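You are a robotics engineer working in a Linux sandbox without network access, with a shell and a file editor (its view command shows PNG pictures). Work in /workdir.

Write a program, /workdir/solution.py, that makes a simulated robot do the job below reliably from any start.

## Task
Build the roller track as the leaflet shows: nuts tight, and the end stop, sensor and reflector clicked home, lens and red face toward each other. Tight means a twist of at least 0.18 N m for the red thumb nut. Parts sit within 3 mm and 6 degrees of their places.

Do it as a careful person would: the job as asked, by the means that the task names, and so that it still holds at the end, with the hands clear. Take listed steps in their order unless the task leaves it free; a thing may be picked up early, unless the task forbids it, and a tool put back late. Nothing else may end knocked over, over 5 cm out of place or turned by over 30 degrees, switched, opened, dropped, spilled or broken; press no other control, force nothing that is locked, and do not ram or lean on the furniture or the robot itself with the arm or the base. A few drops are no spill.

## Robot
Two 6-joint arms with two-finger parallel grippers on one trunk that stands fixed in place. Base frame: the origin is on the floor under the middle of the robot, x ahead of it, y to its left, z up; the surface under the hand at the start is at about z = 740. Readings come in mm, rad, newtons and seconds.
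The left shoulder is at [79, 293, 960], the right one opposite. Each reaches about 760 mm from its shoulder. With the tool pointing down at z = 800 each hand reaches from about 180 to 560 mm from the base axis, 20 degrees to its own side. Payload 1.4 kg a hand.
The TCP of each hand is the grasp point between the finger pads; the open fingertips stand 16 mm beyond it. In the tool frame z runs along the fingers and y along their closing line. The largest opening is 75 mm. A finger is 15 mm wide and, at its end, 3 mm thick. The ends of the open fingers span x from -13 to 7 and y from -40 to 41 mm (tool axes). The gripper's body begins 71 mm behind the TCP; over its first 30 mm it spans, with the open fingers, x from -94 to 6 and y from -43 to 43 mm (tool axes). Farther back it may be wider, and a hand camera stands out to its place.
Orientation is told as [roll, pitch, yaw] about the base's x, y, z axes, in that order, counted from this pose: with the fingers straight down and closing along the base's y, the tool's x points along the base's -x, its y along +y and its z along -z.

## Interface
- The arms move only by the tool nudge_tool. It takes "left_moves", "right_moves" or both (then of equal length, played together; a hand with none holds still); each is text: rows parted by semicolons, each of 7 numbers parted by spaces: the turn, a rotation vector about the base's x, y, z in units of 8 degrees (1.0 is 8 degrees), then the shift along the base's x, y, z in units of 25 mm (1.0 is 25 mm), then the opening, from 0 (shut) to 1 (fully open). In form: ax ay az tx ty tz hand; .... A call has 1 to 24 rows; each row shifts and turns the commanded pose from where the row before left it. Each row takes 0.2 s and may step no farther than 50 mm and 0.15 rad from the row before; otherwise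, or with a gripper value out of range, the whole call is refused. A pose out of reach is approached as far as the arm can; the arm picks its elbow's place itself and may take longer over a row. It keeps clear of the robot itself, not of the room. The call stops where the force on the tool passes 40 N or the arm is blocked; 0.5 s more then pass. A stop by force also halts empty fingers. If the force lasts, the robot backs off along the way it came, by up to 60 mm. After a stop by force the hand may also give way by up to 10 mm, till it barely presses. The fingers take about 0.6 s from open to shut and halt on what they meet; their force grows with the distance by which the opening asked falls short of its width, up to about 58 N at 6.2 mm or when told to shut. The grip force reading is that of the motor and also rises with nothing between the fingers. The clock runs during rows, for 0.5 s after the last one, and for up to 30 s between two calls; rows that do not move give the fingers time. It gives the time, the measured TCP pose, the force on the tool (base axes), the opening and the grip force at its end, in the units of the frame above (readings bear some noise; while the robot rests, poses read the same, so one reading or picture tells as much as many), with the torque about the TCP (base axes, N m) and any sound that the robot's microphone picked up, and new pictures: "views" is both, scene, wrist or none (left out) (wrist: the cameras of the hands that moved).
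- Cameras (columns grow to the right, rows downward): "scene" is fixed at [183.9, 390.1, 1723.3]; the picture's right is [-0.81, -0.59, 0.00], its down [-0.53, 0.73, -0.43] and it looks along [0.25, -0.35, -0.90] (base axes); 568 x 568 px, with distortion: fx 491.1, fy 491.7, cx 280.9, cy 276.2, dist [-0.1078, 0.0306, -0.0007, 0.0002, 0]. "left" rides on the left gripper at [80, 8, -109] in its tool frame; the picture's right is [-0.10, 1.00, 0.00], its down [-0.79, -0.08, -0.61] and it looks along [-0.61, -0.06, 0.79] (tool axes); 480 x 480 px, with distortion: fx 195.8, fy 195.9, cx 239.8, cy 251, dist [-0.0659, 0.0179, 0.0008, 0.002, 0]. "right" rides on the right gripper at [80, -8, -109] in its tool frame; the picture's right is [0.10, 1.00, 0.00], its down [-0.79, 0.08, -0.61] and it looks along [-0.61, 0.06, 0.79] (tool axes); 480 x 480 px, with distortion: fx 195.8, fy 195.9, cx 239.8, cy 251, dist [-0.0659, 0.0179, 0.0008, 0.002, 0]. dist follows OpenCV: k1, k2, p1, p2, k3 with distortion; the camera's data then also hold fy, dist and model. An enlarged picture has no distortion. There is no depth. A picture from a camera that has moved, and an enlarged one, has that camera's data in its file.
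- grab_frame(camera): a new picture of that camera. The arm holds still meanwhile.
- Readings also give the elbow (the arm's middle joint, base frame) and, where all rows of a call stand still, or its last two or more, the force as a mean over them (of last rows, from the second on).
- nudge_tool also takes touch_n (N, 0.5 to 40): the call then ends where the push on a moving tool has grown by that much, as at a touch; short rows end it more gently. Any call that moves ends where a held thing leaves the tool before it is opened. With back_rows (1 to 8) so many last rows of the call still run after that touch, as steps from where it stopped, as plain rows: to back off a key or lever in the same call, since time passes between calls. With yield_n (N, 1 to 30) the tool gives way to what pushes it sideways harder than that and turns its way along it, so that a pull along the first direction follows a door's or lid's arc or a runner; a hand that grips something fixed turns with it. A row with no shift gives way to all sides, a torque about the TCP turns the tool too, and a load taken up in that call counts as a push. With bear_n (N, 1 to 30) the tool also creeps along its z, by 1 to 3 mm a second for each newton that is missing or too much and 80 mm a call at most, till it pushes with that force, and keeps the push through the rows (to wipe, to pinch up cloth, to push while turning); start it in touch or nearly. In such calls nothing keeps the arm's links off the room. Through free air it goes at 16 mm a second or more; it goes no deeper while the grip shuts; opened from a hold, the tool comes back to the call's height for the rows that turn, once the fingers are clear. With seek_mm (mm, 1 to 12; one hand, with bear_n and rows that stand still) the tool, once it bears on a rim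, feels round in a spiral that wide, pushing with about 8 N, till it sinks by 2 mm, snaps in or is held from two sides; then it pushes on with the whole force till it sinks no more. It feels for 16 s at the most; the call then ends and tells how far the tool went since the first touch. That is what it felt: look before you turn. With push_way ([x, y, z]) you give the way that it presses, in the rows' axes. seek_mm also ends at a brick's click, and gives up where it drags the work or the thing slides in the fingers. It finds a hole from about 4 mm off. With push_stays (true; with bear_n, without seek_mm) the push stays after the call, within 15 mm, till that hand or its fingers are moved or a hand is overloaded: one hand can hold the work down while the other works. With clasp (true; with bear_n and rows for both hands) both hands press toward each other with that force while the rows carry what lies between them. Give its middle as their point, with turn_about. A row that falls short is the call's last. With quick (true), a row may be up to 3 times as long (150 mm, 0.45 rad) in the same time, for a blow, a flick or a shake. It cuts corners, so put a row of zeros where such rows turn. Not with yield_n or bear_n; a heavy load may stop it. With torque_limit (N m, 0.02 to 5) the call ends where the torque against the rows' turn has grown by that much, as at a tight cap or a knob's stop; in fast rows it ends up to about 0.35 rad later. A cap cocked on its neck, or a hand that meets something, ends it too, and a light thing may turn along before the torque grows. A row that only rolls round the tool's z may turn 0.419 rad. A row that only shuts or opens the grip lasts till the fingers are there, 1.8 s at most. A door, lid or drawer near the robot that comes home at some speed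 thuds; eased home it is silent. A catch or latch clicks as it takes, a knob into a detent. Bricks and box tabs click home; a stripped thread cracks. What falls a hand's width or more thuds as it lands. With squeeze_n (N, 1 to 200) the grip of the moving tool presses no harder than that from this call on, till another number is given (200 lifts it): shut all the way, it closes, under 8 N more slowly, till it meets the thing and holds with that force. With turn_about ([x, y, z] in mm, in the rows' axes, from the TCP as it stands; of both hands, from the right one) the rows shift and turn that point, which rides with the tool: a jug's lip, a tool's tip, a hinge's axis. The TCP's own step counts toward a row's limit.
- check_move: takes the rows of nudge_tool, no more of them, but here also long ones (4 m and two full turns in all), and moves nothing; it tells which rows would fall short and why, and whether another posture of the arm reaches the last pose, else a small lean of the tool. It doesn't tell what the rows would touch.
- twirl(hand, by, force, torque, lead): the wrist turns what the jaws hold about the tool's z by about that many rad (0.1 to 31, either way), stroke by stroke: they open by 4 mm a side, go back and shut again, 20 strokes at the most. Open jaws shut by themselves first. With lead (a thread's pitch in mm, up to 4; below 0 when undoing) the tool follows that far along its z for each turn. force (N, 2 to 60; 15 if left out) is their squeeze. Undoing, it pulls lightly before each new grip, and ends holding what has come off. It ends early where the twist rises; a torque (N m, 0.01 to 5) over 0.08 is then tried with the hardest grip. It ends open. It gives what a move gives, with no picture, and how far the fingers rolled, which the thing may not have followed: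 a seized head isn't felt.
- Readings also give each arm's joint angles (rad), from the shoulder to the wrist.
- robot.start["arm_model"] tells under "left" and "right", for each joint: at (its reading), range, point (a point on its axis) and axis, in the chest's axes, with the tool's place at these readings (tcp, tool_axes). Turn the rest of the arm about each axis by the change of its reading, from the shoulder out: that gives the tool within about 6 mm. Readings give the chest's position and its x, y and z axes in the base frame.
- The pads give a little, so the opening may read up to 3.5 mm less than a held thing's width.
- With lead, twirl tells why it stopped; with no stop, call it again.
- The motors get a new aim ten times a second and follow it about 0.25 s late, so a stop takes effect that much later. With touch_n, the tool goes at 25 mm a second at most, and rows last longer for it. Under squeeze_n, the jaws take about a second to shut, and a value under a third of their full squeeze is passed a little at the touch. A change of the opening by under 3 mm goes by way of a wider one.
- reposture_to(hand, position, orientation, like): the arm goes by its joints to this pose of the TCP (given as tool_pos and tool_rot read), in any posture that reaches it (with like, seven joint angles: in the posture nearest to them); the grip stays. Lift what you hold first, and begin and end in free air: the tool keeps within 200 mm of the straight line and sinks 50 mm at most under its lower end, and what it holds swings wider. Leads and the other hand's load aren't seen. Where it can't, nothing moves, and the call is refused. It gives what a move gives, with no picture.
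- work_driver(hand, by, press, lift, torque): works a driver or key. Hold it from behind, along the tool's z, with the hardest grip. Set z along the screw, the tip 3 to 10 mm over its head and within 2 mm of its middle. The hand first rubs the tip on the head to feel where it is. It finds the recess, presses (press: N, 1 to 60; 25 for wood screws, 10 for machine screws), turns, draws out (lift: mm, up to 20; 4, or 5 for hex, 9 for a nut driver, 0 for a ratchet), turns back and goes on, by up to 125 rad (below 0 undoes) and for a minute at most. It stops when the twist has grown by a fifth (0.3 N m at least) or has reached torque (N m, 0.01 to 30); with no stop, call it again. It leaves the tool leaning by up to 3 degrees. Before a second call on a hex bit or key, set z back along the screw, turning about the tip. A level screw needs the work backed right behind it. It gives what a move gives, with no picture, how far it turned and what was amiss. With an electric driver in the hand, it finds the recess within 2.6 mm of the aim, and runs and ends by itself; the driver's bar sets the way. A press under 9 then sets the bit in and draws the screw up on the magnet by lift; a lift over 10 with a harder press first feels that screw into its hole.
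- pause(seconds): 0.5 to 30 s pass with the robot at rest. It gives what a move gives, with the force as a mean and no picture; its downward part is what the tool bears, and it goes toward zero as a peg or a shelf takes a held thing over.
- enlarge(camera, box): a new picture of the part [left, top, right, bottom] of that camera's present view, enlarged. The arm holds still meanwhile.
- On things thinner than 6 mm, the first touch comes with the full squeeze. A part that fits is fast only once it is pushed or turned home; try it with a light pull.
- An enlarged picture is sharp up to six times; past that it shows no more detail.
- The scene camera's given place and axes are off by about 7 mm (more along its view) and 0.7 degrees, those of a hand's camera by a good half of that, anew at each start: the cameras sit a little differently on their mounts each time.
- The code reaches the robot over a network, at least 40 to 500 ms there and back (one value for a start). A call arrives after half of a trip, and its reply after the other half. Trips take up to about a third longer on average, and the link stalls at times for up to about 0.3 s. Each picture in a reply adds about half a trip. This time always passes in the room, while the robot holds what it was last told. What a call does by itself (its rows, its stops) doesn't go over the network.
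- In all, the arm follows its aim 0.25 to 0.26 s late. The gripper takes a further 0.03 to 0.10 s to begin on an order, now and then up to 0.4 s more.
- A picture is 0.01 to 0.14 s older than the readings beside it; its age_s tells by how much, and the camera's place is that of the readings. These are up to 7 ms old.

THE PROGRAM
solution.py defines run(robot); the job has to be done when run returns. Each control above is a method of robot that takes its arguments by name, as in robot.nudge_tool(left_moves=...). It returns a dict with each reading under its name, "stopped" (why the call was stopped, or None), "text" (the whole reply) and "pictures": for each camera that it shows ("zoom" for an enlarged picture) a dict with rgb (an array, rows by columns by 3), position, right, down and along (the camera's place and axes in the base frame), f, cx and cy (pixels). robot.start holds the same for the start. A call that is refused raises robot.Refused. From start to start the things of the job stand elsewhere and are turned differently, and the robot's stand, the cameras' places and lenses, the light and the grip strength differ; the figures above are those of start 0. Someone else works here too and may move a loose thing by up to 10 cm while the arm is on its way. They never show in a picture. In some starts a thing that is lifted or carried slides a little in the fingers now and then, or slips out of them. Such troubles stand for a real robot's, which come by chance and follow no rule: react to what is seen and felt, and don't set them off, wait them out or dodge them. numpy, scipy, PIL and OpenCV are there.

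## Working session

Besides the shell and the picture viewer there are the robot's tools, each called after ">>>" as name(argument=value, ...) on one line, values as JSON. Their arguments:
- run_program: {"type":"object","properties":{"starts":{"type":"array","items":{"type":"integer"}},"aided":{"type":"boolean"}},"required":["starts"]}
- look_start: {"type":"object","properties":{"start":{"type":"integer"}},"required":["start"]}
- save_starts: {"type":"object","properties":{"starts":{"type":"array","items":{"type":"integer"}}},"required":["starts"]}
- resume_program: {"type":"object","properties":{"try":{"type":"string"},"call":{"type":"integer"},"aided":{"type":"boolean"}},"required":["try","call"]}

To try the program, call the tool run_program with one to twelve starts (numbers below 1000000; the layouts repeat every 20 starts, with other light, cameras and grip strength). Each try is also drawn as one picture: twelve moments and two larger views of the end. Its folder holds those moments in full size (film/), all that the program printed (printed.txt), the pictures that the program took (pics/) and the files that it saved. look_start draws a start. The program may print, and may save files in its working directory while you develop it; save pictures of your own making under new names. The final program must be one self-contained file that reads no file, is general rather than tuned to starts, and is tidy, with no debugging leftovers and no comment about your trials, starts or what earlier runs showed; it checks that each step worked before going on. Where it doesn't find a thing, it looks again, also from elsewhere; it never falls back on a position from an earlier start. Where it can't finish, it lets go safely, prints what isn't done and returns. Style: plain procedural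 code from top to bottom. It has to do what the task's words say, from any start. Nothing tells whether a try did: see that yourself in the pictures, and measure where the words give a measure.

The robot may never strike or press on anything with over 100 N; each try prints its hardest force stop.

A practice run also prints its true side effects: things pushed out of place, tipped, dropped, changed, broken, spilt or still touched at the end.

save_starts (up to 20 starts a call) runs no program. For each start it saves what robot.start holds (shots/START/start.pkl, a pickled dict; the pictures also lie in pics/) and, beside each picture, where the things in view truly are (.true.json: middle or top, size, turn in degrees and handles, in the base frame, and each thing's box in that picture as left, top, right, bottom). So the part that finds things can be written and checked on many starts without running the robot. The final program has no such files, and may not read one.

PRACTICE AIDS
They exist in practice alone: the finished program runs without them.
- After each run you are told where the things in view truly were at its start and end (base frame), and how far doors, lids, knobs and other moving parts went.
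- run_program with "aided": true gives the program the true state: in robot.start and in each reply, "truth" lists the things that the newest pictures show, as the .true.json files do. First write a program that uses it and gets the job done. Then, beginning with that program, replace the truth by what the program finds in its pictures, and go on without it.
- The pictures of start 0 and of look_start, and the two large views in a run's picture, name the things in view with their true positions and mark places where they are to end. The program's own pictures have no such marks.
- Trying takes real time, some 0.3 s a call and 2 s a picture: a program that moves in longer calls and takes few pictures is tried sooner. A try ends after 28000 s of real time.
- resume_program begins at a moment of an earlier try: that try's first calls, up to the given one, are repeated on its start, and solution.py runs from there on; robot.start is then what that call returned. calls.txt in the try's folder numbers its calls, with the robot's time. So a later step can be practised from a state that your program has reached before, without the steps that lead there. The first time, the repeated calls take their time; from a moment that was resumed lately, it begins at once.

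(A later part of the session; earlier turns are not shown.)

```bash
cd /workdir && cat src/h_plan.py
```

```text
# ---------------------------------------------------------------- planning grips and places

def clearance(model, points):
    """About the least distance from the points to a model; below zero inside it."""
    least = 1e3
    for solid in model['solids']:
        near = points[((points - solid['centre']) ** 2).sum(1) < (solid['reach'] + 45) ** 2]
        if len(near) and 'planes' in solid:
            least = min(least, (near @ solid['planes'][:, :3].T + solid['planes'][:, 3]).max(1).min())
        elif len(near):
            along = (near - solid['centre']) @ solid['axis']
            out = np.linalg.norm(near - solid['centre'] - along[:, None] * solid['axis'], axis=1)
            least = min(least, np.maximum(np.abs(along) - solid['half'], out - solid['radius']).min())
    return least


def room(model, T, but=()):
    """How near a model at the pose T comes to each thing round it."""
    points, gaps = apply(T, model['points'][::4]), {}
    for name in things():
        if name not in but:
            pose, shape = where(name), frames[name]['model']
            theirs = apply(pose, shape['points'][::4])
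            if np.all(theirs.min(0) < points.max(0) + 45) and np.all(theirs.max(0) > points.min(0) - 45):
                gaps[name] = min(clearance(shape, apply(inverse(pose), points)), clearance(model, apply(inverse(T), theirs)))
    return gaps


def hand_room(T, opening, but, lift=90):
    """How near the hand comes to each thing on its way down to the tool pose T."""
    model = gripper_model(opening)
    gaps = {'table': apply(T, model['points'])[:, 2].min() - where('table')[2, 3]}
    for height in np.arange(0, lift + 1, 30):
        for name, distance in room(model, out_of(T, height), but).items():
            gaps[name] = min(distance, gaps.get(name, 1e3))
    return gaps


def make_grip(point, turn, pitch, back, width, final=False, cost=0.0, spare=6):
    """A way to hold a thing at a point of it, which lies by back beyond the TCP."""
    pose = shift(*point) @ rot_z(turn) @ rot_y(-pitch) @ TOOL_DOWN @ shift(0, 0, -back)
    return {'taken': pose, 'held': pose, 'pitch': pitch, 'width': width, 'opening': width + 2 * spare,
            'loose': width + 2 * spare, 'final': final, 'cost': cost + (pitch / 50) ** 2}


def bar_grips(height, back, offset):
    """Across a rail or strip; the final ones leave a hole in sight of the hand's camera."""
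    grips = [make_grip((-offset * way, 0, height), 90 - 90 * way, pitch, back, 16, True) for way in (1, -1) for pitch in range(0, 41, 10)]
    return grips + [make_grip((x, 0, height), turn, pitch, back, 16, cost=0.5 + abs(x) / 40)
                    for x in (0, 30, -30, 60, -60) for turn in (0, 180) for pitch in (0, 15, 30, 40, 50)]


def rail_grips():
    """Rails that are too far to take across are fetched by a tooth, with the fingers in its notches."""
    return bar_grips(22, 6, 30) + [make_grip((x, 0, 32), turn, pitch, 13, 25.8, cost=1 + abs(x) / 40, spare=1.3)
                                   for x in NOTCHES[1:] - 16 for turn in (90, -90) for pitch in (*range(0, 61, 5), 63, 66)]


def strip_grips():
    """A strip that is just too far is taken with the hand leaning a little; it turns flat to the pads."""
    grips = bar_grips(8, 12, 48)
    bases = [grip for grip in grips if grip['final'] and grip['pitch'] <= 20]
    bases += [make_grip((x, 0, 8), turn, pitch, 12, 16, cost=2) for x in (0, 90, -90) for turn in (0, 180) for pitch in (0, 15)]
    for grip, lean in product(bases, (-13, -7, 7, 13)):
        held = shift(0, 0, abs(lean) / 9) @ grip['held']
        grips.append({**grip, 'held': held, 'taken': shift(0, 0, 8) @ rot_x(lean) @ shift(0, 0, -8) @ held, 'opening': 25,
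                      'cost': grip['cost'] + abs(lean) / 4})
    return grips


def nut_grips():
    return [make_grip((0, 0, 9.5), turn, pitch, 11, 25.4, pitch <= 30) for turn in range(0, 360, 15) for pitch in (0, 15, 30, 40, 47, 52)]


def roller_grips():
    """A roller is round, so the hand may lean aside by more when it sets it down than when it takes it."""
    grips = [make_grip((0, 0, 0), turn, pitch, 7, 18, True, spare=3.5) for turn in (0, 180) for pitch in (0, 10, 20, 30)]
    return [{**grip, 'taken': rot_x(before) @ grip['held'], 'held': rot_x(after) @ grip['held'], 'loose': 22.5,
             'cost': grip['cost'] + (before / 25) ** 2 + (after / 30) ** 2}
            for grip in grips for before in (0, 15, -15) for after in range(-30, 31, 10)]


def post_grips(point, widths, skews=(0,)):
    """Round the head of a standing thing, whose widths across the ways of closing are given; it turns flat to the pads."""
    grips = [make_grip(point, turn, pitch, 6, width, pitch <= 30, spare=7) for turn, width in widths.items()
             for pitch in (0, 10, 20, 30, 45, 55, 65, 72)]
    return [{**grip, 'taken': rot_z(skew) @ grip['held'], 'opening': grip['opening'] + abs(skew) / 4, 'cost': grip['cost'] + abs(skew) / 10}
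            for grip in grips for skew in skews]


GRIPS = {'rail': rail_grips(), 'strip': strip_grips(), 'nut': nut_grips(), 'steel': roller_grips(), 'orange': roller_grips(),
         'sensor': post_grips((-1, 0, 66), {0: 19.2, 180: 19.2, 90: 23, -90: 23}, (0, 15, -15, 30, -30)),
         'reflector': post_grips((0.5, 0, 68), {0: 22.8, 180: 22.8, 90: 10.7, -90: 10.7}),
         'stop': post_grips((0, 0, 48), {0: 8, 180: 8})}


def hold_costs(hand, poses, grips, how, lift=25):
    """For each pose of a thing and each grip, how awkward it is to have the thing 'taken' or 'held' there and above."""
    tools = np.array(poses)[:, None] @ np.array([grip[how] for grip in grips])
    return np.maximum(strain(hand, tools), strain(hand, shift(0, 0, lift) @ tools)) + [grip['cost'] / 2 for grip in grips]


def holdable(name, pose, grip, how):
    return min(hand_room(pose @ grip[how], grip['opening' if how == 'taken' else 'loose'], [name]).values()) > 0.5


def holds(name, poses, grips, how, lift, most):
    """Ways to hold a thing at any of these poses, as (cost, hand, grip): the best first, and at most so many of a pitch."""
    options = []
    for hand in HANDS:
        costs = hold_costs(hand, poses, grips, how, lift)
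        options += [(costs[:, k].min(), hand, grip, poses[costs[:, k].argmin()]) for k, grip in enumerate(grips)]
    found = []
    for cost, hand, grip, pose in sorted(options, key=lambda option: option[0]):
        alike = sum(option[1] == hand and option[2]['pitch'] == grip['pitch'] for option in found)
        if cost < np.inf and alike < most and holdable(name, pose, grip, how):
            found.append((cost, hand, grip))
    return found


def final_grips(name):
    return [grip for grip in GRIPS[kind_of(name)] if grip['final']]


def direct_plan(name, endings, pose, limit=np.inf):
    """The hand and grip that take a thing from this pose straight to one of the endings, or None."""
    firsts = np.array([hold_costs(hand, [pose], [grip], 'taken')[0, 0] for _, hand, grip in endings])
    for k in np.argsort(firsts + [2 * ending[0] for ending in endings]):
        if firsts[k] < limit and holdable(name, pose, endings[k][2], 'taken'):
            return endings[k][1:]
    return None


def on_the_table(model, pose, margin=20):
    points = apply(inverse(where('table')) @ pose, model['points'][::4]) * (1, 1, 0) - (0, 0, 15)
    planes = frames['table']['model']['solids'][0]['planes']
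    return (points @ planes[:, :3].T + planes[:, 3])[:, np.abs(planes[:, 2]) < 0.5].max() < -margin


def spots(name):
    """Poses in which a thing might be set down."""
    level, turns = where('table')[2, 3], range(0, 360, 15)
    level += 9 * (kind_of(name) in ROLLERS)
    poses = [shift(x, y, level) @ rot_z(turn) for x in range(310, 620, 20) for y in range(-560, 561, 20) for turn in turns]
    if kind_of(name) == 'rail':
        poses += [where('plate') @ shift(-5, y, PLATE_TOP) @ rot_z(turn) for y in (0, 15, -15) for turn in (0, 180)]
    strips = [thing for thing in session['fitted'] if kind_of(thing) == 'strip']
    if kind_of(name) == 'nut' and len(strips) == 2:
        poses += [where(strip) @ shift(x, 0, STRIP_HEIGHT) @ rot_z(turn) for strip in strips for x in range(-80, 81, 20) for turn in turns]
    return np.array(poses)


def free_spot(name, pose, keep_out):
    """Whether a thing can lie at this pose, well clear of others and of the spaces keep_out."""
    model = frames[name]['model']
    if any(clearance(space, apply(pose, model['points'][::4])) < 30 for space in keep_out):
        return False
    if pose[2, 3] > where('table')[2, 3] + 10:
        return min(room(model, shift(0, 0, 20) @ pose, [name]).values(), default=1e3) > 12
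    return on_the_table(model, pose) and min(room(model, pose, [name]).values(), default=1e3) > 22


def best_spot(name, beginnings, endings, keep_out=()):
    """The hand, grip and spot to set a thing down with one of the beginnings, so that one of the endings can take it up."""
    poses, firsts, seconds = spots(name), [], []
    for options, costs, how in ((beginnings, firsts, 'held'), (endings, seconds, 'taken')):
        costs += [cost + hold_costs(hand, poses, [grip], how)[:, 0] for cost, hand, grip in options]
    firsts, seconds = np.array(firsts), np.array(seconds)
    totals = firsts.min(0) + seconds.min(0) + np.linalg.norm(poses[:, :3, 3] - where(name)[:3, 3], axis=1) / 400
    tested = {}
    for k in np.argsort(totals)[:np.isfinite(totals).sum()]:
        key = (*poses[k, :3, 3], round(yaw_of(poses[k])) % 180 if kind_of(name) in ('rail', 'strip') else 0)
        if key not in tested:
            tested[key] = free_spot(name, poses[k], keep_out)
        _, hand, grip = beginnings[firsts[:, k].argmin()]
        if tested[key] and holdable(name, poses[k], grip, 'held') and holdable(name, poses[k], endings[seconds[:, k].argmin()][2], 'taken'):
            return hand, grip, poses[k]
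    return None


def swept(name, goal, margin=0):
    """A model, in the base frame, of the space that a thing passes through as it slides to the pose goal."""
    model, points = new_model(), frames[name]['model']['points']
    model['points'] = np.vstack([apply(T, points) for T in (where(name), goal)])
    outline = model['points'][ConvexHull(model['points'][:, :2]).vertices, :2]
    outline += margin * unit(outline - outline.mean(0))
    add_hull(model, [(x, y, TABLE + z) for x, y in outline for z in (-20, 100)], GREY)
    return model


def movable(names):
    return all(name in LOOSE and name not in session['fitted'] for name in names)


def hindering(tool, name):
    """What shut fingertips at a thing would meet besides it."""
    return [thing for thing, distance in hand_room(tool, 0, [name], 30).items() if distance < (0.5 if thing == 'table' else 4)]


def drag_plans(name):
    """Ways to draw a far thing nearer with shut fingertips, the best first, as (hand, tool pose, way).

    A strip is hooked from behind.  A nut is pressed on its top, and so is a rail, which has to go aslant lest it tips."""
    pose, plans = where(name), []
    for hand in HANDS:
        inward = toward_shoulder(hand, pose)
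        across = pose[:3, 1] * np.sign(pose[:3, 1] @ inward)
        if kind_of(name) == 'strip':
            ways, back, tip = [across], across, 6 * UP - 13 * across
        elif kind_of(name) == 'rail':
            ways, back, tip = [unit(across + 1.7 * sign * pose[:3, 0]) for sign in (1, -1)], inward, (RAIL_HEIGHT + 2) * UP - 4 * across + 12 * pose[:3, 0]
        else:
            ways, back, tip = [rot_z(turn)[:3, :3] @ inward for turn in range(-45, 46, 15)], inward, (NUT_HEIGHT + 2) * UP - 3 * inward
        for roll in both(90):
            tools = [tool_pose(pose[:3, 3] + tip, np.degrees(np.arctan2(-back[1], -back[0])), pitch, roll) @ shift(0, 0, -16)
                     for pitch in range(8, 72, 3)]
            costs = strain(hand, np.array(tools)) + (np.arange(8, 72, 3) / 50) ** 2
            usable = [k for k in np.nonzero(costs < np.inf)[0][:7] if movable(hindering(tools[k], name))]
            for k in {*usable[:1], *sorted(usable, key=lambda k: costs[k])[:1]}:
                plans += [(costs[k] - 2 * way @ inward, hand, tools[k], way) for way in ways]
    return [plan[1:] for plan in sorted(plans, key=lambda plan: plan[0])]
```

```bash
cd /workdir && cat src/i_handle.py src/j_bring.py
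```

```text
# ---------------------------------------------------------------- taking up and setting down

WEIGHTS = {'rail': 1.6, 'steel': 2.0, 'orange': 0.5, 'strip': 0.6, 'nut': 0.1, 'sensor': 0.2, 'reflector': 0.2, 'stop': 0.3}


def look(hand, *names):
    """Measures things with a hand's camera.  Tells whether the last one is as expected (None if out of sight)."""
    view = snap(hand)
    return [measure(view, name) for name in names][-1]


def landmarks():
    return ['plate'] + [name for name in session['fitted'] if kind_of(name) in ('rail', 'strip')]


def face_forward(hand, name):
    """Finds which way the sensor's lens or the reflector's red face looks."""
    view = zoom(snap(hand), name, frames[name]['model']['points'])
    start, parent, scores = frames[name]['pose'], frames[name]['parent'], {}
    for turn in range(0, 360, 30) if view else ():
        put(name, parent, start @ rot_z(turn), (2, 2, 1, 0.01, 0.01, 0.15))
        fit = try_fit(view, name)
        scores[turn] = likeness(view, frames[name]['model'], fit['pose']) + 0.2 * fit['share']
    note('facing', name, {k: round(float(v), 2) for k, v in scores.items()})
    put(name, parent, start @ rot_z(max(scores, key=scores.get, default=0)), (2, 2, 1, 0.01, 0.01, 0.15))
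    if not (view and measure(view, name)):
        raise Trouble(f'the {name} cannot be made out')
    session['faced'].add(name)
    if abs(yaw_of(inverse(start) @ frames[name]['pose'])) > 12:
        raise Trouble(f'the {name} faces another way')


def find_again(hand, name):
    """Looks for a thing that is not where it was: from here, from higher up, then over the whole table."""
    last = where(name)
    session['faced'].discard(name)
    views = [snap(hand)]
    follow({hand: line(hand, where(hand), raised(hand, where(hand), 70))})
    views.append(snap(hand))
    if not (find(name, views, last) or find(name, survey([hand])) or find(name, survey())):
        raise Trouble(f'the {name} is lost')


def check_place(hand, name):
    """Makes sure that a thing, or at least the stand that it is in, is where it was."""
    stand, view = frames[name]['parent'], snap(hand)
    stands = stand != 'table' and measure(view, stand)
    if not measure(view, name, slacks=() if stands and stand != 'plate' else (4, 10)) and not stands:
        find_again(hand, name if stand == 'table' else stand)
        raise Trouble(f'the {name} had moved')


def fingertips(T):
    return apply(T, [(x, 0, 16) for x in (-5.3, 5.7)])


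def carry(hand, name):
    """From now on the hand holds this thing, or none."""
    arms[hand].update(holds=name, weight=WEIGHTS[kind_of(name)] if name else 0.0, loaded=True)


def take_up(hand, name, grip):
    """Takes a thing up and measures how it sits in the fingers."""
    def goal(height):
        return out_of(where(name) @ grip['taken'], height)

    over = apply(where(name), frames[name]['model']['points'])[:, 2].max() + 5 - fingertips(goal(0))[:, 2].min()
    leeway = (grip['opening'] - grip['width']) / 2
    note('take', hand, name, {k: v for k, v in grip.items() if k not in ('taken', 'held')}, where(name)[:3, 3], strain(hand, goal(0)))
    travel(hand, raised(hand, goal(over), 35), grip['opening'])
    check_place(hand, name)
    if name in ('sensor', 'reflector') and name not in session['faced']:
        face_forward(hand, name)
    slide(hand, goal(over))
    check_place(hand, name)
    settle(hand, goal(over), [(0, 0, 12)], max(0.9, leeway / 3))
    slide(hand, goal(0), 8)
    settle(hand, goal(0), [(0, 0, 12)], 1.5, upright=1, tries=3)
    note('miss', name, gap(inverse(goal(0)) @ where(hand), np.eye(4)))
    set_fingers({hand: 0}, squeeze_n=200)
    note('width', name, arms[hand]['width'])
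    if not -5 < arms[hand]['width'] - grip['width'] < 4:
        set_fingers({hand: grip['opening']})
        slide(hand, raised(hand, goal(over), 20))
        if not look(hand, name):
            find_again(hand, name)
        raise Trouble(f'the fingers missed the {name}')
    in_stand = frames[name]['parent'] != 'table'
    tie(name, hand)
    frames[name]['pose'] = inverse(grip['held']) @ grip['taken'] @ frames[name]['pose']
    confine(name, inverse(grip['held']), (1, 0, 1, 0, 1, 0))
    doubt(name, (0.4, 0.3, 0.4, 0.012, 0.015, 0.008))
    carry(hand, name)
    arms[hand]['grip'] = grip
    if in_stand:
        slide(hand, shift(0, 0, 14) @ where(hand), 5)
    slide(hand, raised(hand, where(hand), 25), 8)
    look_at_held(hand)


def has_slipped_out(hand):
    return arms[hand]['width'] < arms[hand]['grip']['width'] - 5


def look_at_held(hand, *others):
    """Measures other things and then the held thing, which may have slid."""
    name, view = arms[hand]['holds'], snap(hand)
    if has_slipped_out(hand):
        raise Trouble(f'the {name} has slipped out')
    for thing in others:
        measure(view, thing)
    doubt(name, 0.15 * SLIDING)
    measure(view, name)
    note('held', name, relative(name, hand))


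def tool_for(hand, pose, height=0):
    """The tool's pose that has the held thing so high over this pose."""
    return shift(0, 0, height) @ pose @ inverse(relative(arms[hand]['holds'], hand))


def let_go(hand, parent):
    name = arms[hand]['holds']
    carry(hand, None)
    relax([hand])
    tie(name, parent)
    set_fingers({hand: arms[hand]['grip']['loose']})
    doubt(name, (1, 1, 1, 0.01, 0.01, 0.01))
    clear = out_of(where(hand), 20)
    follow({hand: line(hand, where(hand), clear) + line(hand, clear, raised(hand, clear, 25))}, 10)


def set_down(hand, pose):
    name = arms[hand]['holds']
    note('park', name, pose[:3, 3], yaw_of(pose))
    on_plate = pose[2, 3] > where('table')[2, 3] + 10
    place = inverse(where('plate')) @ pose
    travel(hand, raised(hand, tool_for(hand, pose), 30))
    look_at_held(hand, *landmarks())
    if on_plate:
        line_up(hand, place, [(0, 0, 0)], 5, 1.8)
        pose = where('plate') @ place
    else:
        slide(hand, tool_for(hand, pose, 5))
    slide(hand, tool_for(hand, pose), 4, force=-2 * UP)
    note('landed', name, gap(where(name), pose))
    let_go(hand, 'table')
    lay(name, inverse(where('table')) @ pose)
    if not look(hand, name):
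        find_again(hand, name)


def misses(name, place, points):
    """How far points of a thing are from where they belong, in the plate's axes."""
    return apply(relative(name, 'plate'), points) - apply(place, points)


def line_up(hand, place, points, height, tolerance):
    """Holds the thing so high over its place on the plate that the points are over theirs."""
    name = arms[hand]['holds']
    for _ in range(4):
        goal = tool_for(hand, where('plate') @ place, height)
        if np.linalg.norm(gap(goal, where(hand))[:3]) > 6:
            slide(hand, goal)
        settle(hand, goal, apply(relative(name, hand), points), tolerance, tries=3)
        look_at_held(hand, *landmarks())
        miss = misses(name, place, points) - height * UP
        note('line', name, height, miss)
        if np.linalg.norm(miss * (1, 1, 0.3), axis=1).max() < 1.3 * tolerance:
            return


def drag(hand, name, tool, way, length):
    """Draws a thing a stroke nearer, with the shut fingertips behind it or on top of it."""
    touch = inverse(where(name)) @ tool
    note('drag', hand, name, where(name)[:3, 3], way, length, np.degrees(np.arccos(-tool[2, 2])), strain(hand, tool))

    def goal(height):
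        return shift(0, 0, height) @ where(name) @ touch

    travel(hand, raised(hand, goal(0), 45), 0)
    check_place(hand, name)
    slide(hand, goal(14))
    check_place(hand, name)
    settle(hand, goal(14), [(0, 0, 16)], 1.8)
    force = -UP * {'strip': 0.5 + 2 * (tool[2, 2] > -0.75), 'nut': 2.5, 'rail': 5}[kind_of(name)]
    slide(hand, goal(0), 5, force)
    note('touch', name, gap(where(hand), goal(0)), arms[hand]['force'])
    slide(hand, shift(*length * way) @ goal(0), 7, force - 0.4 * force[2] * way)
    moved = (where(hand) - goal(0))[:3, 3] @ way
    relax([hand])
    slide(hand, raised(hand, where(hand), 40))
    lay(name, shift(*moved * way) @ frames[name]['pose'])
    doubt(name, (5, 5, 0, 0, 0, 0.05))
    if not look(hand, name):
        find_again(hand, name)
    note('dragged', name, moved, where(name)[:3, 3], yaw_of(where(name)))


# ---------------------------------------------------------------- bringing things within reach

STUDS = [(x, y) for x in both(STUD_X) for y in (STUD_Y, -STUD_Y)]
STUD_REACH, PLATE_FARTHEST = 510.0, 445.0
EASY = 1.6


def reach_of(hand, point):
    return np.hypot(point[0] - 60, point[1] - 300 * SIDE[hand])


def reach_to(point):
    return min(reach_of(hand, point) for hand in HANDS)


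def any_final_grip(name):
    return [(0, hand, grip) for hand in HANDS for grip in final_grips(name)]


def in_the_way(name, goal):
    """The things that a thing would meet on its way over the table to the pose goal."""
    before = room(frames[name]['model'], where(name), [name])
    return [thing for thing, distance in room(swept(name, goal), np.eye(4), [name]).items()
            if distance < min(14, before.get(thing, 1e3) - 1)]


def draw_nearer(name, endings, keep_out):
    """One step toward drawing a far thing in: a stroke, or clearing its way.  Tells whether there was any."""
    @lru_cache
    def far_enough(*way):
        return next((k for k in (20, 40, 60) if direct_plan(name, endings, shift(*(k - 8) * np.array(way)) @ where(name), EASY)), 80)

    for clearing, (hand, tool, way) in product((False, True), drag_plans(name)):
        enough = far_enough(*way)
        for length in range(enough, 19, -20):
            obstacles = in_the_way(name, shift(*length * way) @ where(name))
            obstacles += [thing for k in (0, length / 2, length + 5) for thing in hindering(shift(*k * way) @ tool, name)]
            if not obstacles and (clearing or length >= min(enough, 40)):
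                drag(hand, name, tool, way, length)
                return True
            if clearing and movable(obstacles):
                move_on(obstacles[0], any_final_grip(obstacles[0]), [swept(name, shift(*200 * way) @ where(name)), *keep_out])
                return True
    return False


def move_on(name, endings, keep_out=()):
    """Brings a thing a step nearer to where one of the endings can take it up, and out of the spaces keep_out."""
    beginnings = holds(name, [where(name)], GRIPS[kind_of(name)], 'taken', 20, 2)
    far = not beginnings or beginnings[0][0] > EASY + 0.5
    if far and kind_of(name) in ('strip', 'nut', 'rail') and len(keep_out) < 3 and draw_nearer(name, endings, keep_out):
        return
    plan = beginnings and (best_spot(name, beginnings, endings, keep_out) or best_spot(name, beginnings, any_final_grip(name), keep_out))
    if plan:
        hand, grip, spot = plan
        take_up(hand, name, grip)
        set_down(hand, spot)
        return
    near = {thing: distance for thing, distance in room(frames[name]['model'], where(name), [name]).items() if movable([thing])}
    if not near or len(keep_out) > 2 or min(near.values()) > 45:
        raise Trouble(f'there is no way to fetch the {name}')
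    neighbour = min(near, key=near.get)
    move_on(neighbour, any_final_grip(neighbour), [swept(name, where(name), 30), *keep_out])


def fetch(name, places, lift):
    """Takes a thing up so that it can go to one of its places on the plate; returns the hand."""
    for hand in HANDS:
        if arms[hand]['holds'] == name:
            return hand
    for _ in range(12):
        endings = holds(name, [where('plate') @ place for place in places], final_grips(name), 'held', lift, 30)
        if not endings:
            raise Trouble(f'the place of the {name} is out of reach')
        plan = direct_plan(name, endings, where(name), EASY)
        if not plan and kind_of(name) == 'strip' and draw_nearer(name, endings, ()):
            continue
        plan = plan or direct_plan(name, endings, where(name))
        if plan:
            take_up(plan[0], name, plan[1])
            return plan[0]
        move_on(name, endings)
    raise Trouble(f'the {name} does not come within reach')


def plate_goal():
    """The first place on the plate's way toward the robot where the hands reach all of it."""
    for pull in range(0, 260, 5):
        goal = shift(-pull, 0, 0) @ where('plate')
        if goal[0, 3] < PLATE_FARTHEST and max(reach_to(apply(goal, (*stud, 0))) for stud in STUDS) < STUD_REACH:
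            break
    return goal


def stud_grip(hand, poses):
    """The tool's pose in the plate's frame that best holds a near stud with the plate at these poses."""
    options = [make_grip((-SIDE[hand] * STUD_X, -STUD_Y, 48), 90, pitch, 6, 6) for pitch in range(0, 50, 5)]
    return options[np.minimum(hold_costs(hand, poses, options, 'taken'), 9).sum(0).argmin()]['taken']


def draw_plate(goal):
    """Draws the plate over the table by its two near studs."""
    start = where('plate')
    way = unit((goal - start)[:3, 3] * (1, 1, 0))
    grips = {hand: stud_grip(hand, [start]) for hand in HANDS}
    for height in (70, 35, 0):
        follow({hand: route(hand, shift(0, 0, height) @ where('plate') @ grips[hand]) for hand in HANDS}, 36 if height > 50 else 12, 26)
        if not all([look(hand, 'plate') for hand in HANDS]):
            find_again('right', 'plate')
            raise Trouble('the plate had moved')
    set_fingers({hand: 0 for hand in HANDS}, squeeze_n=200)
    forces = {hand: 8.0 for hand in HANDS}
    for _ in range(12):
        now = where('plate')
        left = gap(goal, now) * (1, 1, 0, 0, 0, 1)
        note('plate', left, forces)
        if left[:3] @ way < 8:
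            break
        aim = nudged(now, left * min(1, 40 / np.linalg.norm(left[:2])))
        held = {hand: relative(hand, 'plate') for hand in HANDS}
        goals = {hand: aim @ stud_grip(hand, [now, aim, shift(*70 * way) @ aim]) for hand in HANDS}
        follow({hand: line(hand, where(hand), goals[hand]) for hand in HANDS}, 6,
               pushes={hand: push_for(hand, forces[hand] * way) for hand in HANDS})
        forces = {hand: np.clip(forces[hand] + 0.12 * (goals[hand] - where(hand))[:3, 3] @ way, 3, 22) for hand in HANDS}
        moved = np.mean([apply(where(hand), (0, 0, 6)) - apply(now @ held[hand], (0, 0, 6)) for hand in HANDS], axis=0)
        lay('plate', shift(*moved[:2]) @ frames['plate']['pose'])
        for hand in HANDS:
            look(hand, 'plate')
    relax(HANDS)
    set_fingers({hand: 26 for hand in HANDS})
    relax(HANDS)
    follow({hand: line(hand, where(hand), raised(hand, where(hand), 70)) for hand in HANDS}, 12)
    lay('plate', frames['plate']['pose'])
    doubt('plate', (0, 0, 0.4, 0, 0.004, 0))
    for hand in HANDS:
        look(hand, 'plate')


def bring_plate():
    goal = plate_goal()
    for _ in range(12):
        obstacles = [name for name in in_the_way('plate', goal) if name in LOOSE]
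        if not obstacles:
            break
        move_on(obstacles[0], any_final_grip(obstacles[0]), [swept('plate', goal)])
    if np.linalg.norm(gap(goal, where('plate'))[:2]) > 12:
        draw_plate(goal)
    if np.linalg.norm(gap(plate_goal(), where('plate'))[:2]) > 15:
        raise Trouble('the plate is still too far away')
```

```bash
cd /workdir && cat src/k_steps.py src/z_dev.py dev/s4.py
```

```text
# ---------------------------------------------------------------- the leaflet's steps

HOLES, PINS, FOOT = [(x, 0, 0) for x in both(STUD_X)], [(x, 0, 0) for x in both(STUD_Y)], [(0, 0, 0)]
RAIL_TOP = PLATE_TOP + RAIL_HEIGHT
STRIP_TOP = RAIL_TOP + STRIP_HEIGHT
POST_DEPTH = SOCKET_TOP - PLATE_TOP
SEATED = (0.5, 0.5, 0.3, 0.004, 0.004, 0.004)

# For each kind: the points of it that have to meet their places, the height at which they go in, and how well to aim.
ENTRIES = {'rail': (HOLES, STUD_TOP - PLATE_TOP, 1.2), 'strip': (HOLES, STUD_TOP - RAIL_TOP, 1.2),
           'steel': (PINS, 15.5, 1.3), 'orange': (PINS, 15.5, 1.3), 'nut': (FOOT, STUD_TOP - STRIP_TOP, 1.0),
           'stop': ([(x, 0, 0) for x in both(25)], POST_DEPTH, 1.0), 'sensor': (FOOT, POST_DEPTH, 1.0), 'reflector': (FOOT, POST_DEPTH, 1.0)}
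SEARCH = ((0, 0), (0, 0), (-1.3, 0), (1.3, 0), (0, -1.3), (0, 1.3), (-2.6, 0), (2.6, 0), (-4, 0), (4, 0))

NUT_GRIP = make_grip((0, 0, 9.5), 0, 15, 10, 25.4)['held']
NUT_SQUEEZE, NUT_OPENING = 40, 42
FREE_RUN, LONGEST_RUN = 5.3 * 360, 10 * 360
TIGHT = 0.36    # N m as read: the asked twist and the most that the joints' friction adds


def height_of(name, place):
    """How high the highest of a thing's meeting points is above its place."""
    return misses(name, place, ENTRIES[kind_of(name)][0])[:, 2].max()


def enter(hand, place):
    """Lowers the held thing until it has gone into its place; where it stays on the rim, tries again a little aside."""
    name = arms[hand]['holds']
    points, entry, tolerance = ENTRIES[kind_of(name)]
    across = unit(relative(hand, 'plate')[:3, 1] * (1, 1, 0))
    for ahead, aside in SEARCH:
        aim = shift(*ahead * np.cross(UP, across) + aside * across) @ place
        line_up(hand, aim, points, entry + 4, tolerance)
        slide(hand, tool_for(hand, where('plate') @ aim, entry - 6), 3, force=-2 * UP)
        look_at_held(hand, *landmarks())
        note('pressed', name, misses(name, place, points), (ahead, aside))
        if height_of(name, place) < entry - 3.5:
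            return
        slide(hand, shift(0, 0, entry + 6 - height_of(name, place)) @ where(hand), 6)
    raise Trouble(f'the {name} does not go in')


def push_home(hand, place):
    name = arms[hand]['holds']
    if height_of(name, place) > 20:
        slide(hand, tool_for(hand, where('plate') @ place, 8), 6, force=-1 * UP)
    for force in (3, 6, 10):
        slide(hand, tool_for(hand, where('plate') @ place), 4, force=-force * UP)
        look_at_held(hand, *landmarks())
        note('home', name, force, misses(name, place, ENTRIES[kind_of(name)][0]))
        if height_of(name, place) < 2:
            return
    raise Trouble(f'the {name} does not go home')


def click_home(hand, place):
    name = arms[hand]['holds']
    session['clicked'] = False
    for force in (6, 12, 18, 24, 30):
        slide(hand, tool_for(hand, where('plate') @ place), 4, force=-force * UP, point=where(name)[:3, 3])
        look_at_held(hand, *landmarks())
        note('home', name, force, misses(name, place, ENTRIES[kind_of(name)][0]), arms[hand]['force'], session['clicked'])
        if session['clicked']:
            return
    raise Trouble(f'the {name} does not click')


def turning_range(hand, name):
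    """The longest run of headings, clockwise, through which a hand can turn a nut."""
    inward = toward_shoulder(hand, where(name))
    headings = np.degrees(np.arctan2(-inward[1], -inward[0])) + np.arange(125, -126, -2.5)
    easy = strain(hand, shift(*where(name)[:3, 3]) @ np.array([rot_z(heading) for heading in headings]) @ NUT_GRIP) < 2.9
    runs = np.split(headings, np.nonzero(np.diff(easy))[0] + 1)[int(not easy[0])::2]
    return max(runs, key=len, default=headings[:0])


def tighten(name, place):
    """Turns a nut down stroke by stroke until the twist stays high; the grip slips before the thread could strip."""
    def seat(heading):
        return shift(*(where('plate') @ place)[:3, 3] + max(0, height_of(name, place)) * UP) @ rot_z(heading) @ NUT_GRIP

    def turn(start, end, pushes=None):
        headings = np.linspace(start, end, int(abs(end - start) / 8) + 2)[1:]
        follow({hand: [joints_for(hand, seat(heading)) for heading in headings]}, pushes=pushes, rate=0.36)

    hand = max(HANDS, key=lambda hand: (len(turning_range(hand, name)), -reach_of(hand, where(name)[:3, 3])))
    headings = turning_range(hand, name)
    if len(headings) < 20:
        raise Trouble(f'the {name} is out of reach')
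    first, last, firm = headings[0], headings[-1], 0
    note('tighten', name, hand, first, last)
    travel(hand, raised(hand, seat(first), 22), NUT_OPENING)
    while firm < 2:
        doubt(name, (0, 0, 0.5, 0, 0, 0))
        if look(hand, *landmarks(), name) is False or session['turned'][name] > LONGEST_RUN:
            raise Trouble(f'the {name} does not run down the stud')
        if np.linalg.norm(gap(seat(first), where(hand))[:3]) > 8:
            slide(hand, seat(first), 8)
        settle(hand, seat(first), [(0, 0, 10)], 2.2, upright=1, tries=2)
        set_fingers({hand: 0}, squeeze_n=NUT_SQUEEZE)
        if abs(arms[hand]['width'] - 24.5) > 2.5:
            raise Trouble(f'the fingers missed the {name}')
        heading = first
        while heading > last + 5 and firm < 2:
            step = min(heading - last, 12 if firm else max(35, FREE_RUN - session['turned'][name]))
            turn(heading, heading - step, {hand: push_for(hand, -UP * (session['turned'][name] < 360))})
            heading -= step
            session['turned'][name] += step
            firm = firm + 1 if arms[hand]['twist'] > TIGHT else 0
            note('turned', name, session['turned'][name], arms[hand]['twist'], height_of(name, place), arms[hand]['width'], gap(where(hand), seat(heading)))
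        if firm:
            relax([hand])
        set_fingers({hand: NUT_OPENING})
        if firm < 2:
            turn(heading, first)
    slide(hand, raised(hand, where(hand), 40), 10)
    doubt(name, (0, 0, 1, 0, 0, 0))
    look(hand, *landmarks(), name)
    note('TIGHT', name, misses(name, place, FOOT))
    if height_of(name, place) > 2.5:
        raise Trouble(f'the {name} sticks before it is down')
    put(name, 'plate', place, SEATED)


def confirm(hand, name, place, rise):
    """Looks, if need be from elsewhere, whether a thing sits in its place or by rise above it."""
    for height in (0, 30):
        if height:
            slide(hand, raised(hand, where(hand), height))
        seen = look(hand, *landmarks(), name)
        note('FITTED', name, seen, misses(name, place, ENTRIES[kind_of(name)][0]))
        if seen and np.abs(misses(name, place, ENTRIES[kind_of(name)][0]) - rise * UP).max() < 3:
            return
    if seen is False:
        find_again(hand, name)
    if seen is not None:
        raise Trouble(f'the {name} has not stayed in its place')


def fit_part(name, places):
    """Fetches a part and fits it in one of its places, which are all as good as each other."""
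    kind = kind_of(name)
    entry = ENTRIES[kind][1]
    hand = fetch(name, places, entry + 10)
    place = min(places, key=lambda place: strain(hand, tool_for(hand, where('plate') @ place)))
    travel(hand, raised(hand, tool_for(hand, where('plate') @ place, entry), 22))
    doubt('plate', (0.2, 0.2, 0, 0, 0, 0.001))
    look_at_held(hand, *landmarks())
    checkpoint(name + ' held')
    enter(hand, place)
    if kind != 'nut':
        (click_home if kind in ('stop', 'sensor', 'reflector') else push_home)(hand, place)
    let_go(hand, 'plate')
    rise = 6 * (kind == 'nut')
    confirm(hand, name, place, rise)
    put(name, 'plate', shift(0, 0, rise) @ place, SEATED)


def leaflet():
    """The parts in the leaflet's order: each one's kind and its places in the plate's frame."""
    def places(x, y, z, turns):
        return [shift(x, y, z) @ rot_z(turn) for turn in turns]

    steps = [('rail', places(0, y, PLATE_TOP, (0, 180))) for y in (STUD_Y, -STUD_Y)]
    steps += [('steel', places(NOTCHES[k], 0, 39.5, both(90))) for k in (5, 3, 2, 1, 0)]
    steps += [('orange', places(NOTCHES[k], 0, 39.5, both(90))) for k in (6, 4)]
    steps += [('strip', places(0, y, RAIL_TOP, (0, 180))) for y in (STUD_Y, -STUD_Y)]
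    steps += [('nut', places(x, y, STRIP_TOP, range(0, 360, 15))) for x, y in STUDS]
    return steps + [('stop', places(SLOT_X, 0, PLATE_TOP, both(90))), ('sensor', places(SOCKET_X, -SOCKET_Y, PLATE_TOP, [90])),
                    ('reflector', places(SOCKET_X, SOCKET_Y, PLATE_TOP, [-90]))]


def next_part(kind, place):
    """The part of a kind to take next: one that a hand holds, or else one that is near at hand and near its place."""
    def effort(name):
        point = where(name)[:3, 3]
        return -1 if frames[name]['parent'] in HANDS else reach_to(point) + 0.5 * np.linalg.norm(point - (where('plate') @ place)[:3, 3])

    return min((name for name in things(kind) if name not in session['fitted']), key=effort)


def recover():
    """Brings the hands into free air after a trouble, and finds what has slipped out of them."""
    for hand in HANDS:
        name = arms[hand]['holds']
        lost = name and has_slipped_out(hand)
        if where(hand)[2, 3] < TABLE + TRAVEL_HEIGHT:
            relax([hand])
            if not name and arms[hand]['opening'] < arms[hand]['width'] - 3:
                set_fingers({hand: arms[hand]['width'] + 12})
            slide(hand, raised(hand, where(hand), 30), 8)
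        if lost:
            carry(hand, None)
            lay(name, shift(*where(name)[:2, 3]) @ rot_z(yaw_of(where(name))))
            find_again(hand, name)
        elif name:
            doubt(name, 2 * SLIDING)


def persist(step, *arguments):
    """Does a step, and does it again after a trouble."""
    for attempt in range(6):
        try:
            if attempt:
                recover()
            return step(*arguments)
        except Trouble as trouble:
            note('TROUBLE', trouble)
            if attempt == 5:
                raise


def build():
    for kind, places in leaflet()[len(session['fitted']):]:
        name = next_part(kind, places[0])
        persist(fit_part, name, places)
        if kind == 'nut':
            session['turned'][name] = 0
            checkpoint(name + ' on')
            persist(tighten, name, places[0])
        session['fitted'].append(name)
        checkpoint(name + ' fitted')


import pickle, time, traceback, os
np.set_printoptions(precision=2, suppress=True, linewidth=200)
DEV = {'calls': 0, 'log': [], 'time': 0, 'pics': 0, 'last': None, 'out': None, 'rec': [], 'moved': 0, 'fits': [], 'usual': set()}
def say(*a):
    line = f"{DEV['calls']:4d} {DEV['time']:6.1f} " + ' '.join(str(x) for x in a)
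    if DEV['out']: DEV['out'].write(line + '\n'); DEV['out'].flush()
def dev_overlay(view, name, fit):
    if DEV['last'] is None or DEV['last'][0] is not view:
        dev_flush()
        DEV['last'] = [view, cv2.resize(view['rgb'].astype(np.uint8)[..., ::-1], (720, 720), interpolation=cv2.INTER_CUBIC), DEV['pics']]
        DEV['pics'] += 1
    im, k = DEV['last'][1], 720 / view['size'][0]
    if name in frames and frames[name]['model']:
        pts = edge_samples(view, frames[name]['model'], fit['pose'], surroundings(view, name), 6)[0]
        for x, y in np.round((project(view, apply(fit['pose'], pts)) + .5) * k - .5).astype(int):
            if 0 <= x < 720 and 0 <= y < 720: im[y:y + 2, x:x + 2] = (0, 255, 0) if fit['share'] >= 0.6 and fit['support'] >= 0.3 else (255, 0, 255)
    return DEV['last'][2]
def dev_flush():
    if DEV['last'] is not None:
        os.makedirs('ov', exist_ok=True); cv2.imwrite(f"ov/{DEV['last'][2]:04d}.jpg", DEV['last'][1], [cv2.IMWRITE_JPEG_QUALITY, 85])
def note(kind, *a):
    if not DEV['out'] or kind == 'map': return
    if kind == 'fit':
        view, name, fit = a
        if 'fitted' in session:
            say('  fit', name, 'ov%d' % dev_overlay(view, name, fit), 'share %.2f sup %.2f n %d surprise %.1f slack %d' % (fit['share'], fit['support'], fit['count'], fit['surprise'], fit['slack']))
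    elif kind == 'arrive':
        hand, before, goal, pushes = a; arm = arms[hand]
        DEV['log'].append((DEV['calls'], hand, before, goal, true_joints(hand), arm['aim'].copy(), arm['read'].copy(), arm['way'].copy(), bool(pushes)))
        say('  arrive', hand[0], 'push' if pushes else 'free', 'move', np.round(gap(forward(hand, goal), forward(hand, before))[:3]), 'off', gap(where(hand), forward(hand, goal))[:3], 'dq', np.round(1000 * (true_joints(hand) - goal)).astype(int), 'F', arm['force'])
    elif kind == 'held': say(kind, a[0], a[1][:3, 3], np.round(Rotation.from_matrix(a[1][:3, :3]).as_euler('xyz', degrees=True), 1))
    elif kind == 'candidate': say(kind, a[0], '%.2f' % a[1], a[2][:2, 3], np.array(a[3]))
    else: say(kind, *[np.round(x, 2).tolist() if isinstance(x, np.ndarray) else x for x in a])
def checkpoint(label):
    if DEV['out']:
        say('CHECKPOINT', label, 'resume at', DEV['moved']); os.makedirs('ck', exist_ok=True)
        slim = {k: {**f, 'model': (f['model'] if k == 'table' else bool(f['model']))} for k, f in frames.items()}
        pickle.dump((slim, arms, {k: v for k, v in session.items() if k != 'robot'}, DEV['moved']), open(f"ck/{DEV['moved']}.pkl", 'wb'))
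def dev_load(robot):
    import glob
    q = np.r_[read_joints(robot.start, 'left'), read_joints(robot.start, 'right')]
    def far(path):
        a = pickle.load(open(path, 'rb'))[1]
        return np.abs(np.r_[a['left']['read'], a['right']['read']] - q).max()
    path = min(sorted(glob.glob('/workdir/runs/*/ck/*.pkl'), reverse=True), key=lambda p: round(far(p), 5))
    f, a, s, calls = pickle.load(open(path, 'rb'))
    frames.clear(); frames.update({k: {**v, 'model': v['model'] if k == 'table' else MODELS[kind_of(k)] if v['model'] else None} for k, v in f.items()})
    arms.update(a); session.update({'turned': {}, **s}); DEV['calls'] = DEV['moved'] = calls; DEV['path'] = path
    say('LOADED', path, far(path))
class Counted:
    def __init__(s, robot): s.robot, s.start, s.Refused = robot, robot.start, robot.Refused
    def __getattr__(s, k):
        def f(**kw):
            r = getattr(s.robot, k)(**kw); DEV['calls'] += 1; DEV['time'] = r.get('time_s', DEV['time'])
            if 'time_s' in r and 'left_tool_pos' in r: DEV['moved'] = DEV['calls']
            DEV['rec'].append((DEV['calls'], k, kw, {a: b for a, b in r.items() if a != 'pictures'}))
            extra = [l for l in r['text'].split('\n') if l.strip() and not l.startswith(('left_', 'right_', 'chest', 'time_s')) and 'joints allow a turn' not in l]
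            if k not in ('grab_frame', 'enlarge') and (k != 'nudge_tool' or set(kw) - {'left_moves', 'right_moves', 'quick', 'squeeze_n'} or not set(extra) <= DEV['usual']):
                say('CALL', k, {a: b if 'moves' not in a else b.count(';') + 1 for a, b in kw.items()}, '->', r['stopped'], '|', ' / '.join(extra)[:600], [x for x in r if not x.startswith(('left_', 'right_', 'chest')) and 'joints allow' not in x and x not in ('time_s', 'text', 'stopped', 'pictures')])
            return r
        return f
_fit_model = fit_model
def fit_model(view, model, guess, spread, others):
    fit = _fit_model(view, model, guess, spread, others)
    if DEV['out'] and DEV['calls'] > 21:
        key = lambda m: next((k for k, v in MODELS.items() if v is m), m)
        DEV['fits'].append((DEV['calls'], view['hand'], session['casts'][view['hand']], key(model), guess, spread.astype(np.float32), [(key(m), T.astype(np.float32)) for m, T in others], {k: v for k, v in fit.items() if k != 'information'}))
    return fit
def dev_run(robot, main, resume=None):
    DEV['out'] = open('log.txt', 'w'); t = time.time()
    robot = Counted(robot)
    try:
        if resume:
            dev_load(robot); session['robot'] = robot
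        main(robot)
    except Exception:
        say(traceback.format_exc()); print(traceback.format_exc()[-150:])
    dev_flush(); pickle.dump(DEV['log'], open('arrive.pkl', 'wb')); pickle.dump(DEV['rec'], open('rec.pkl', 'wb')); pickle.dump(DEV['fits'], open('fits.pkl', 'wb')); print('real %.0f s' % (time.time() - t))
def main(robot):
    begin(robot); find_everything()
    checkpoint('surveyed')
    persist(bring_plate)
    checkpoint('plate')
    build()
    say('ALL DONE')
def run(robot): dev_run(robot, main)
```

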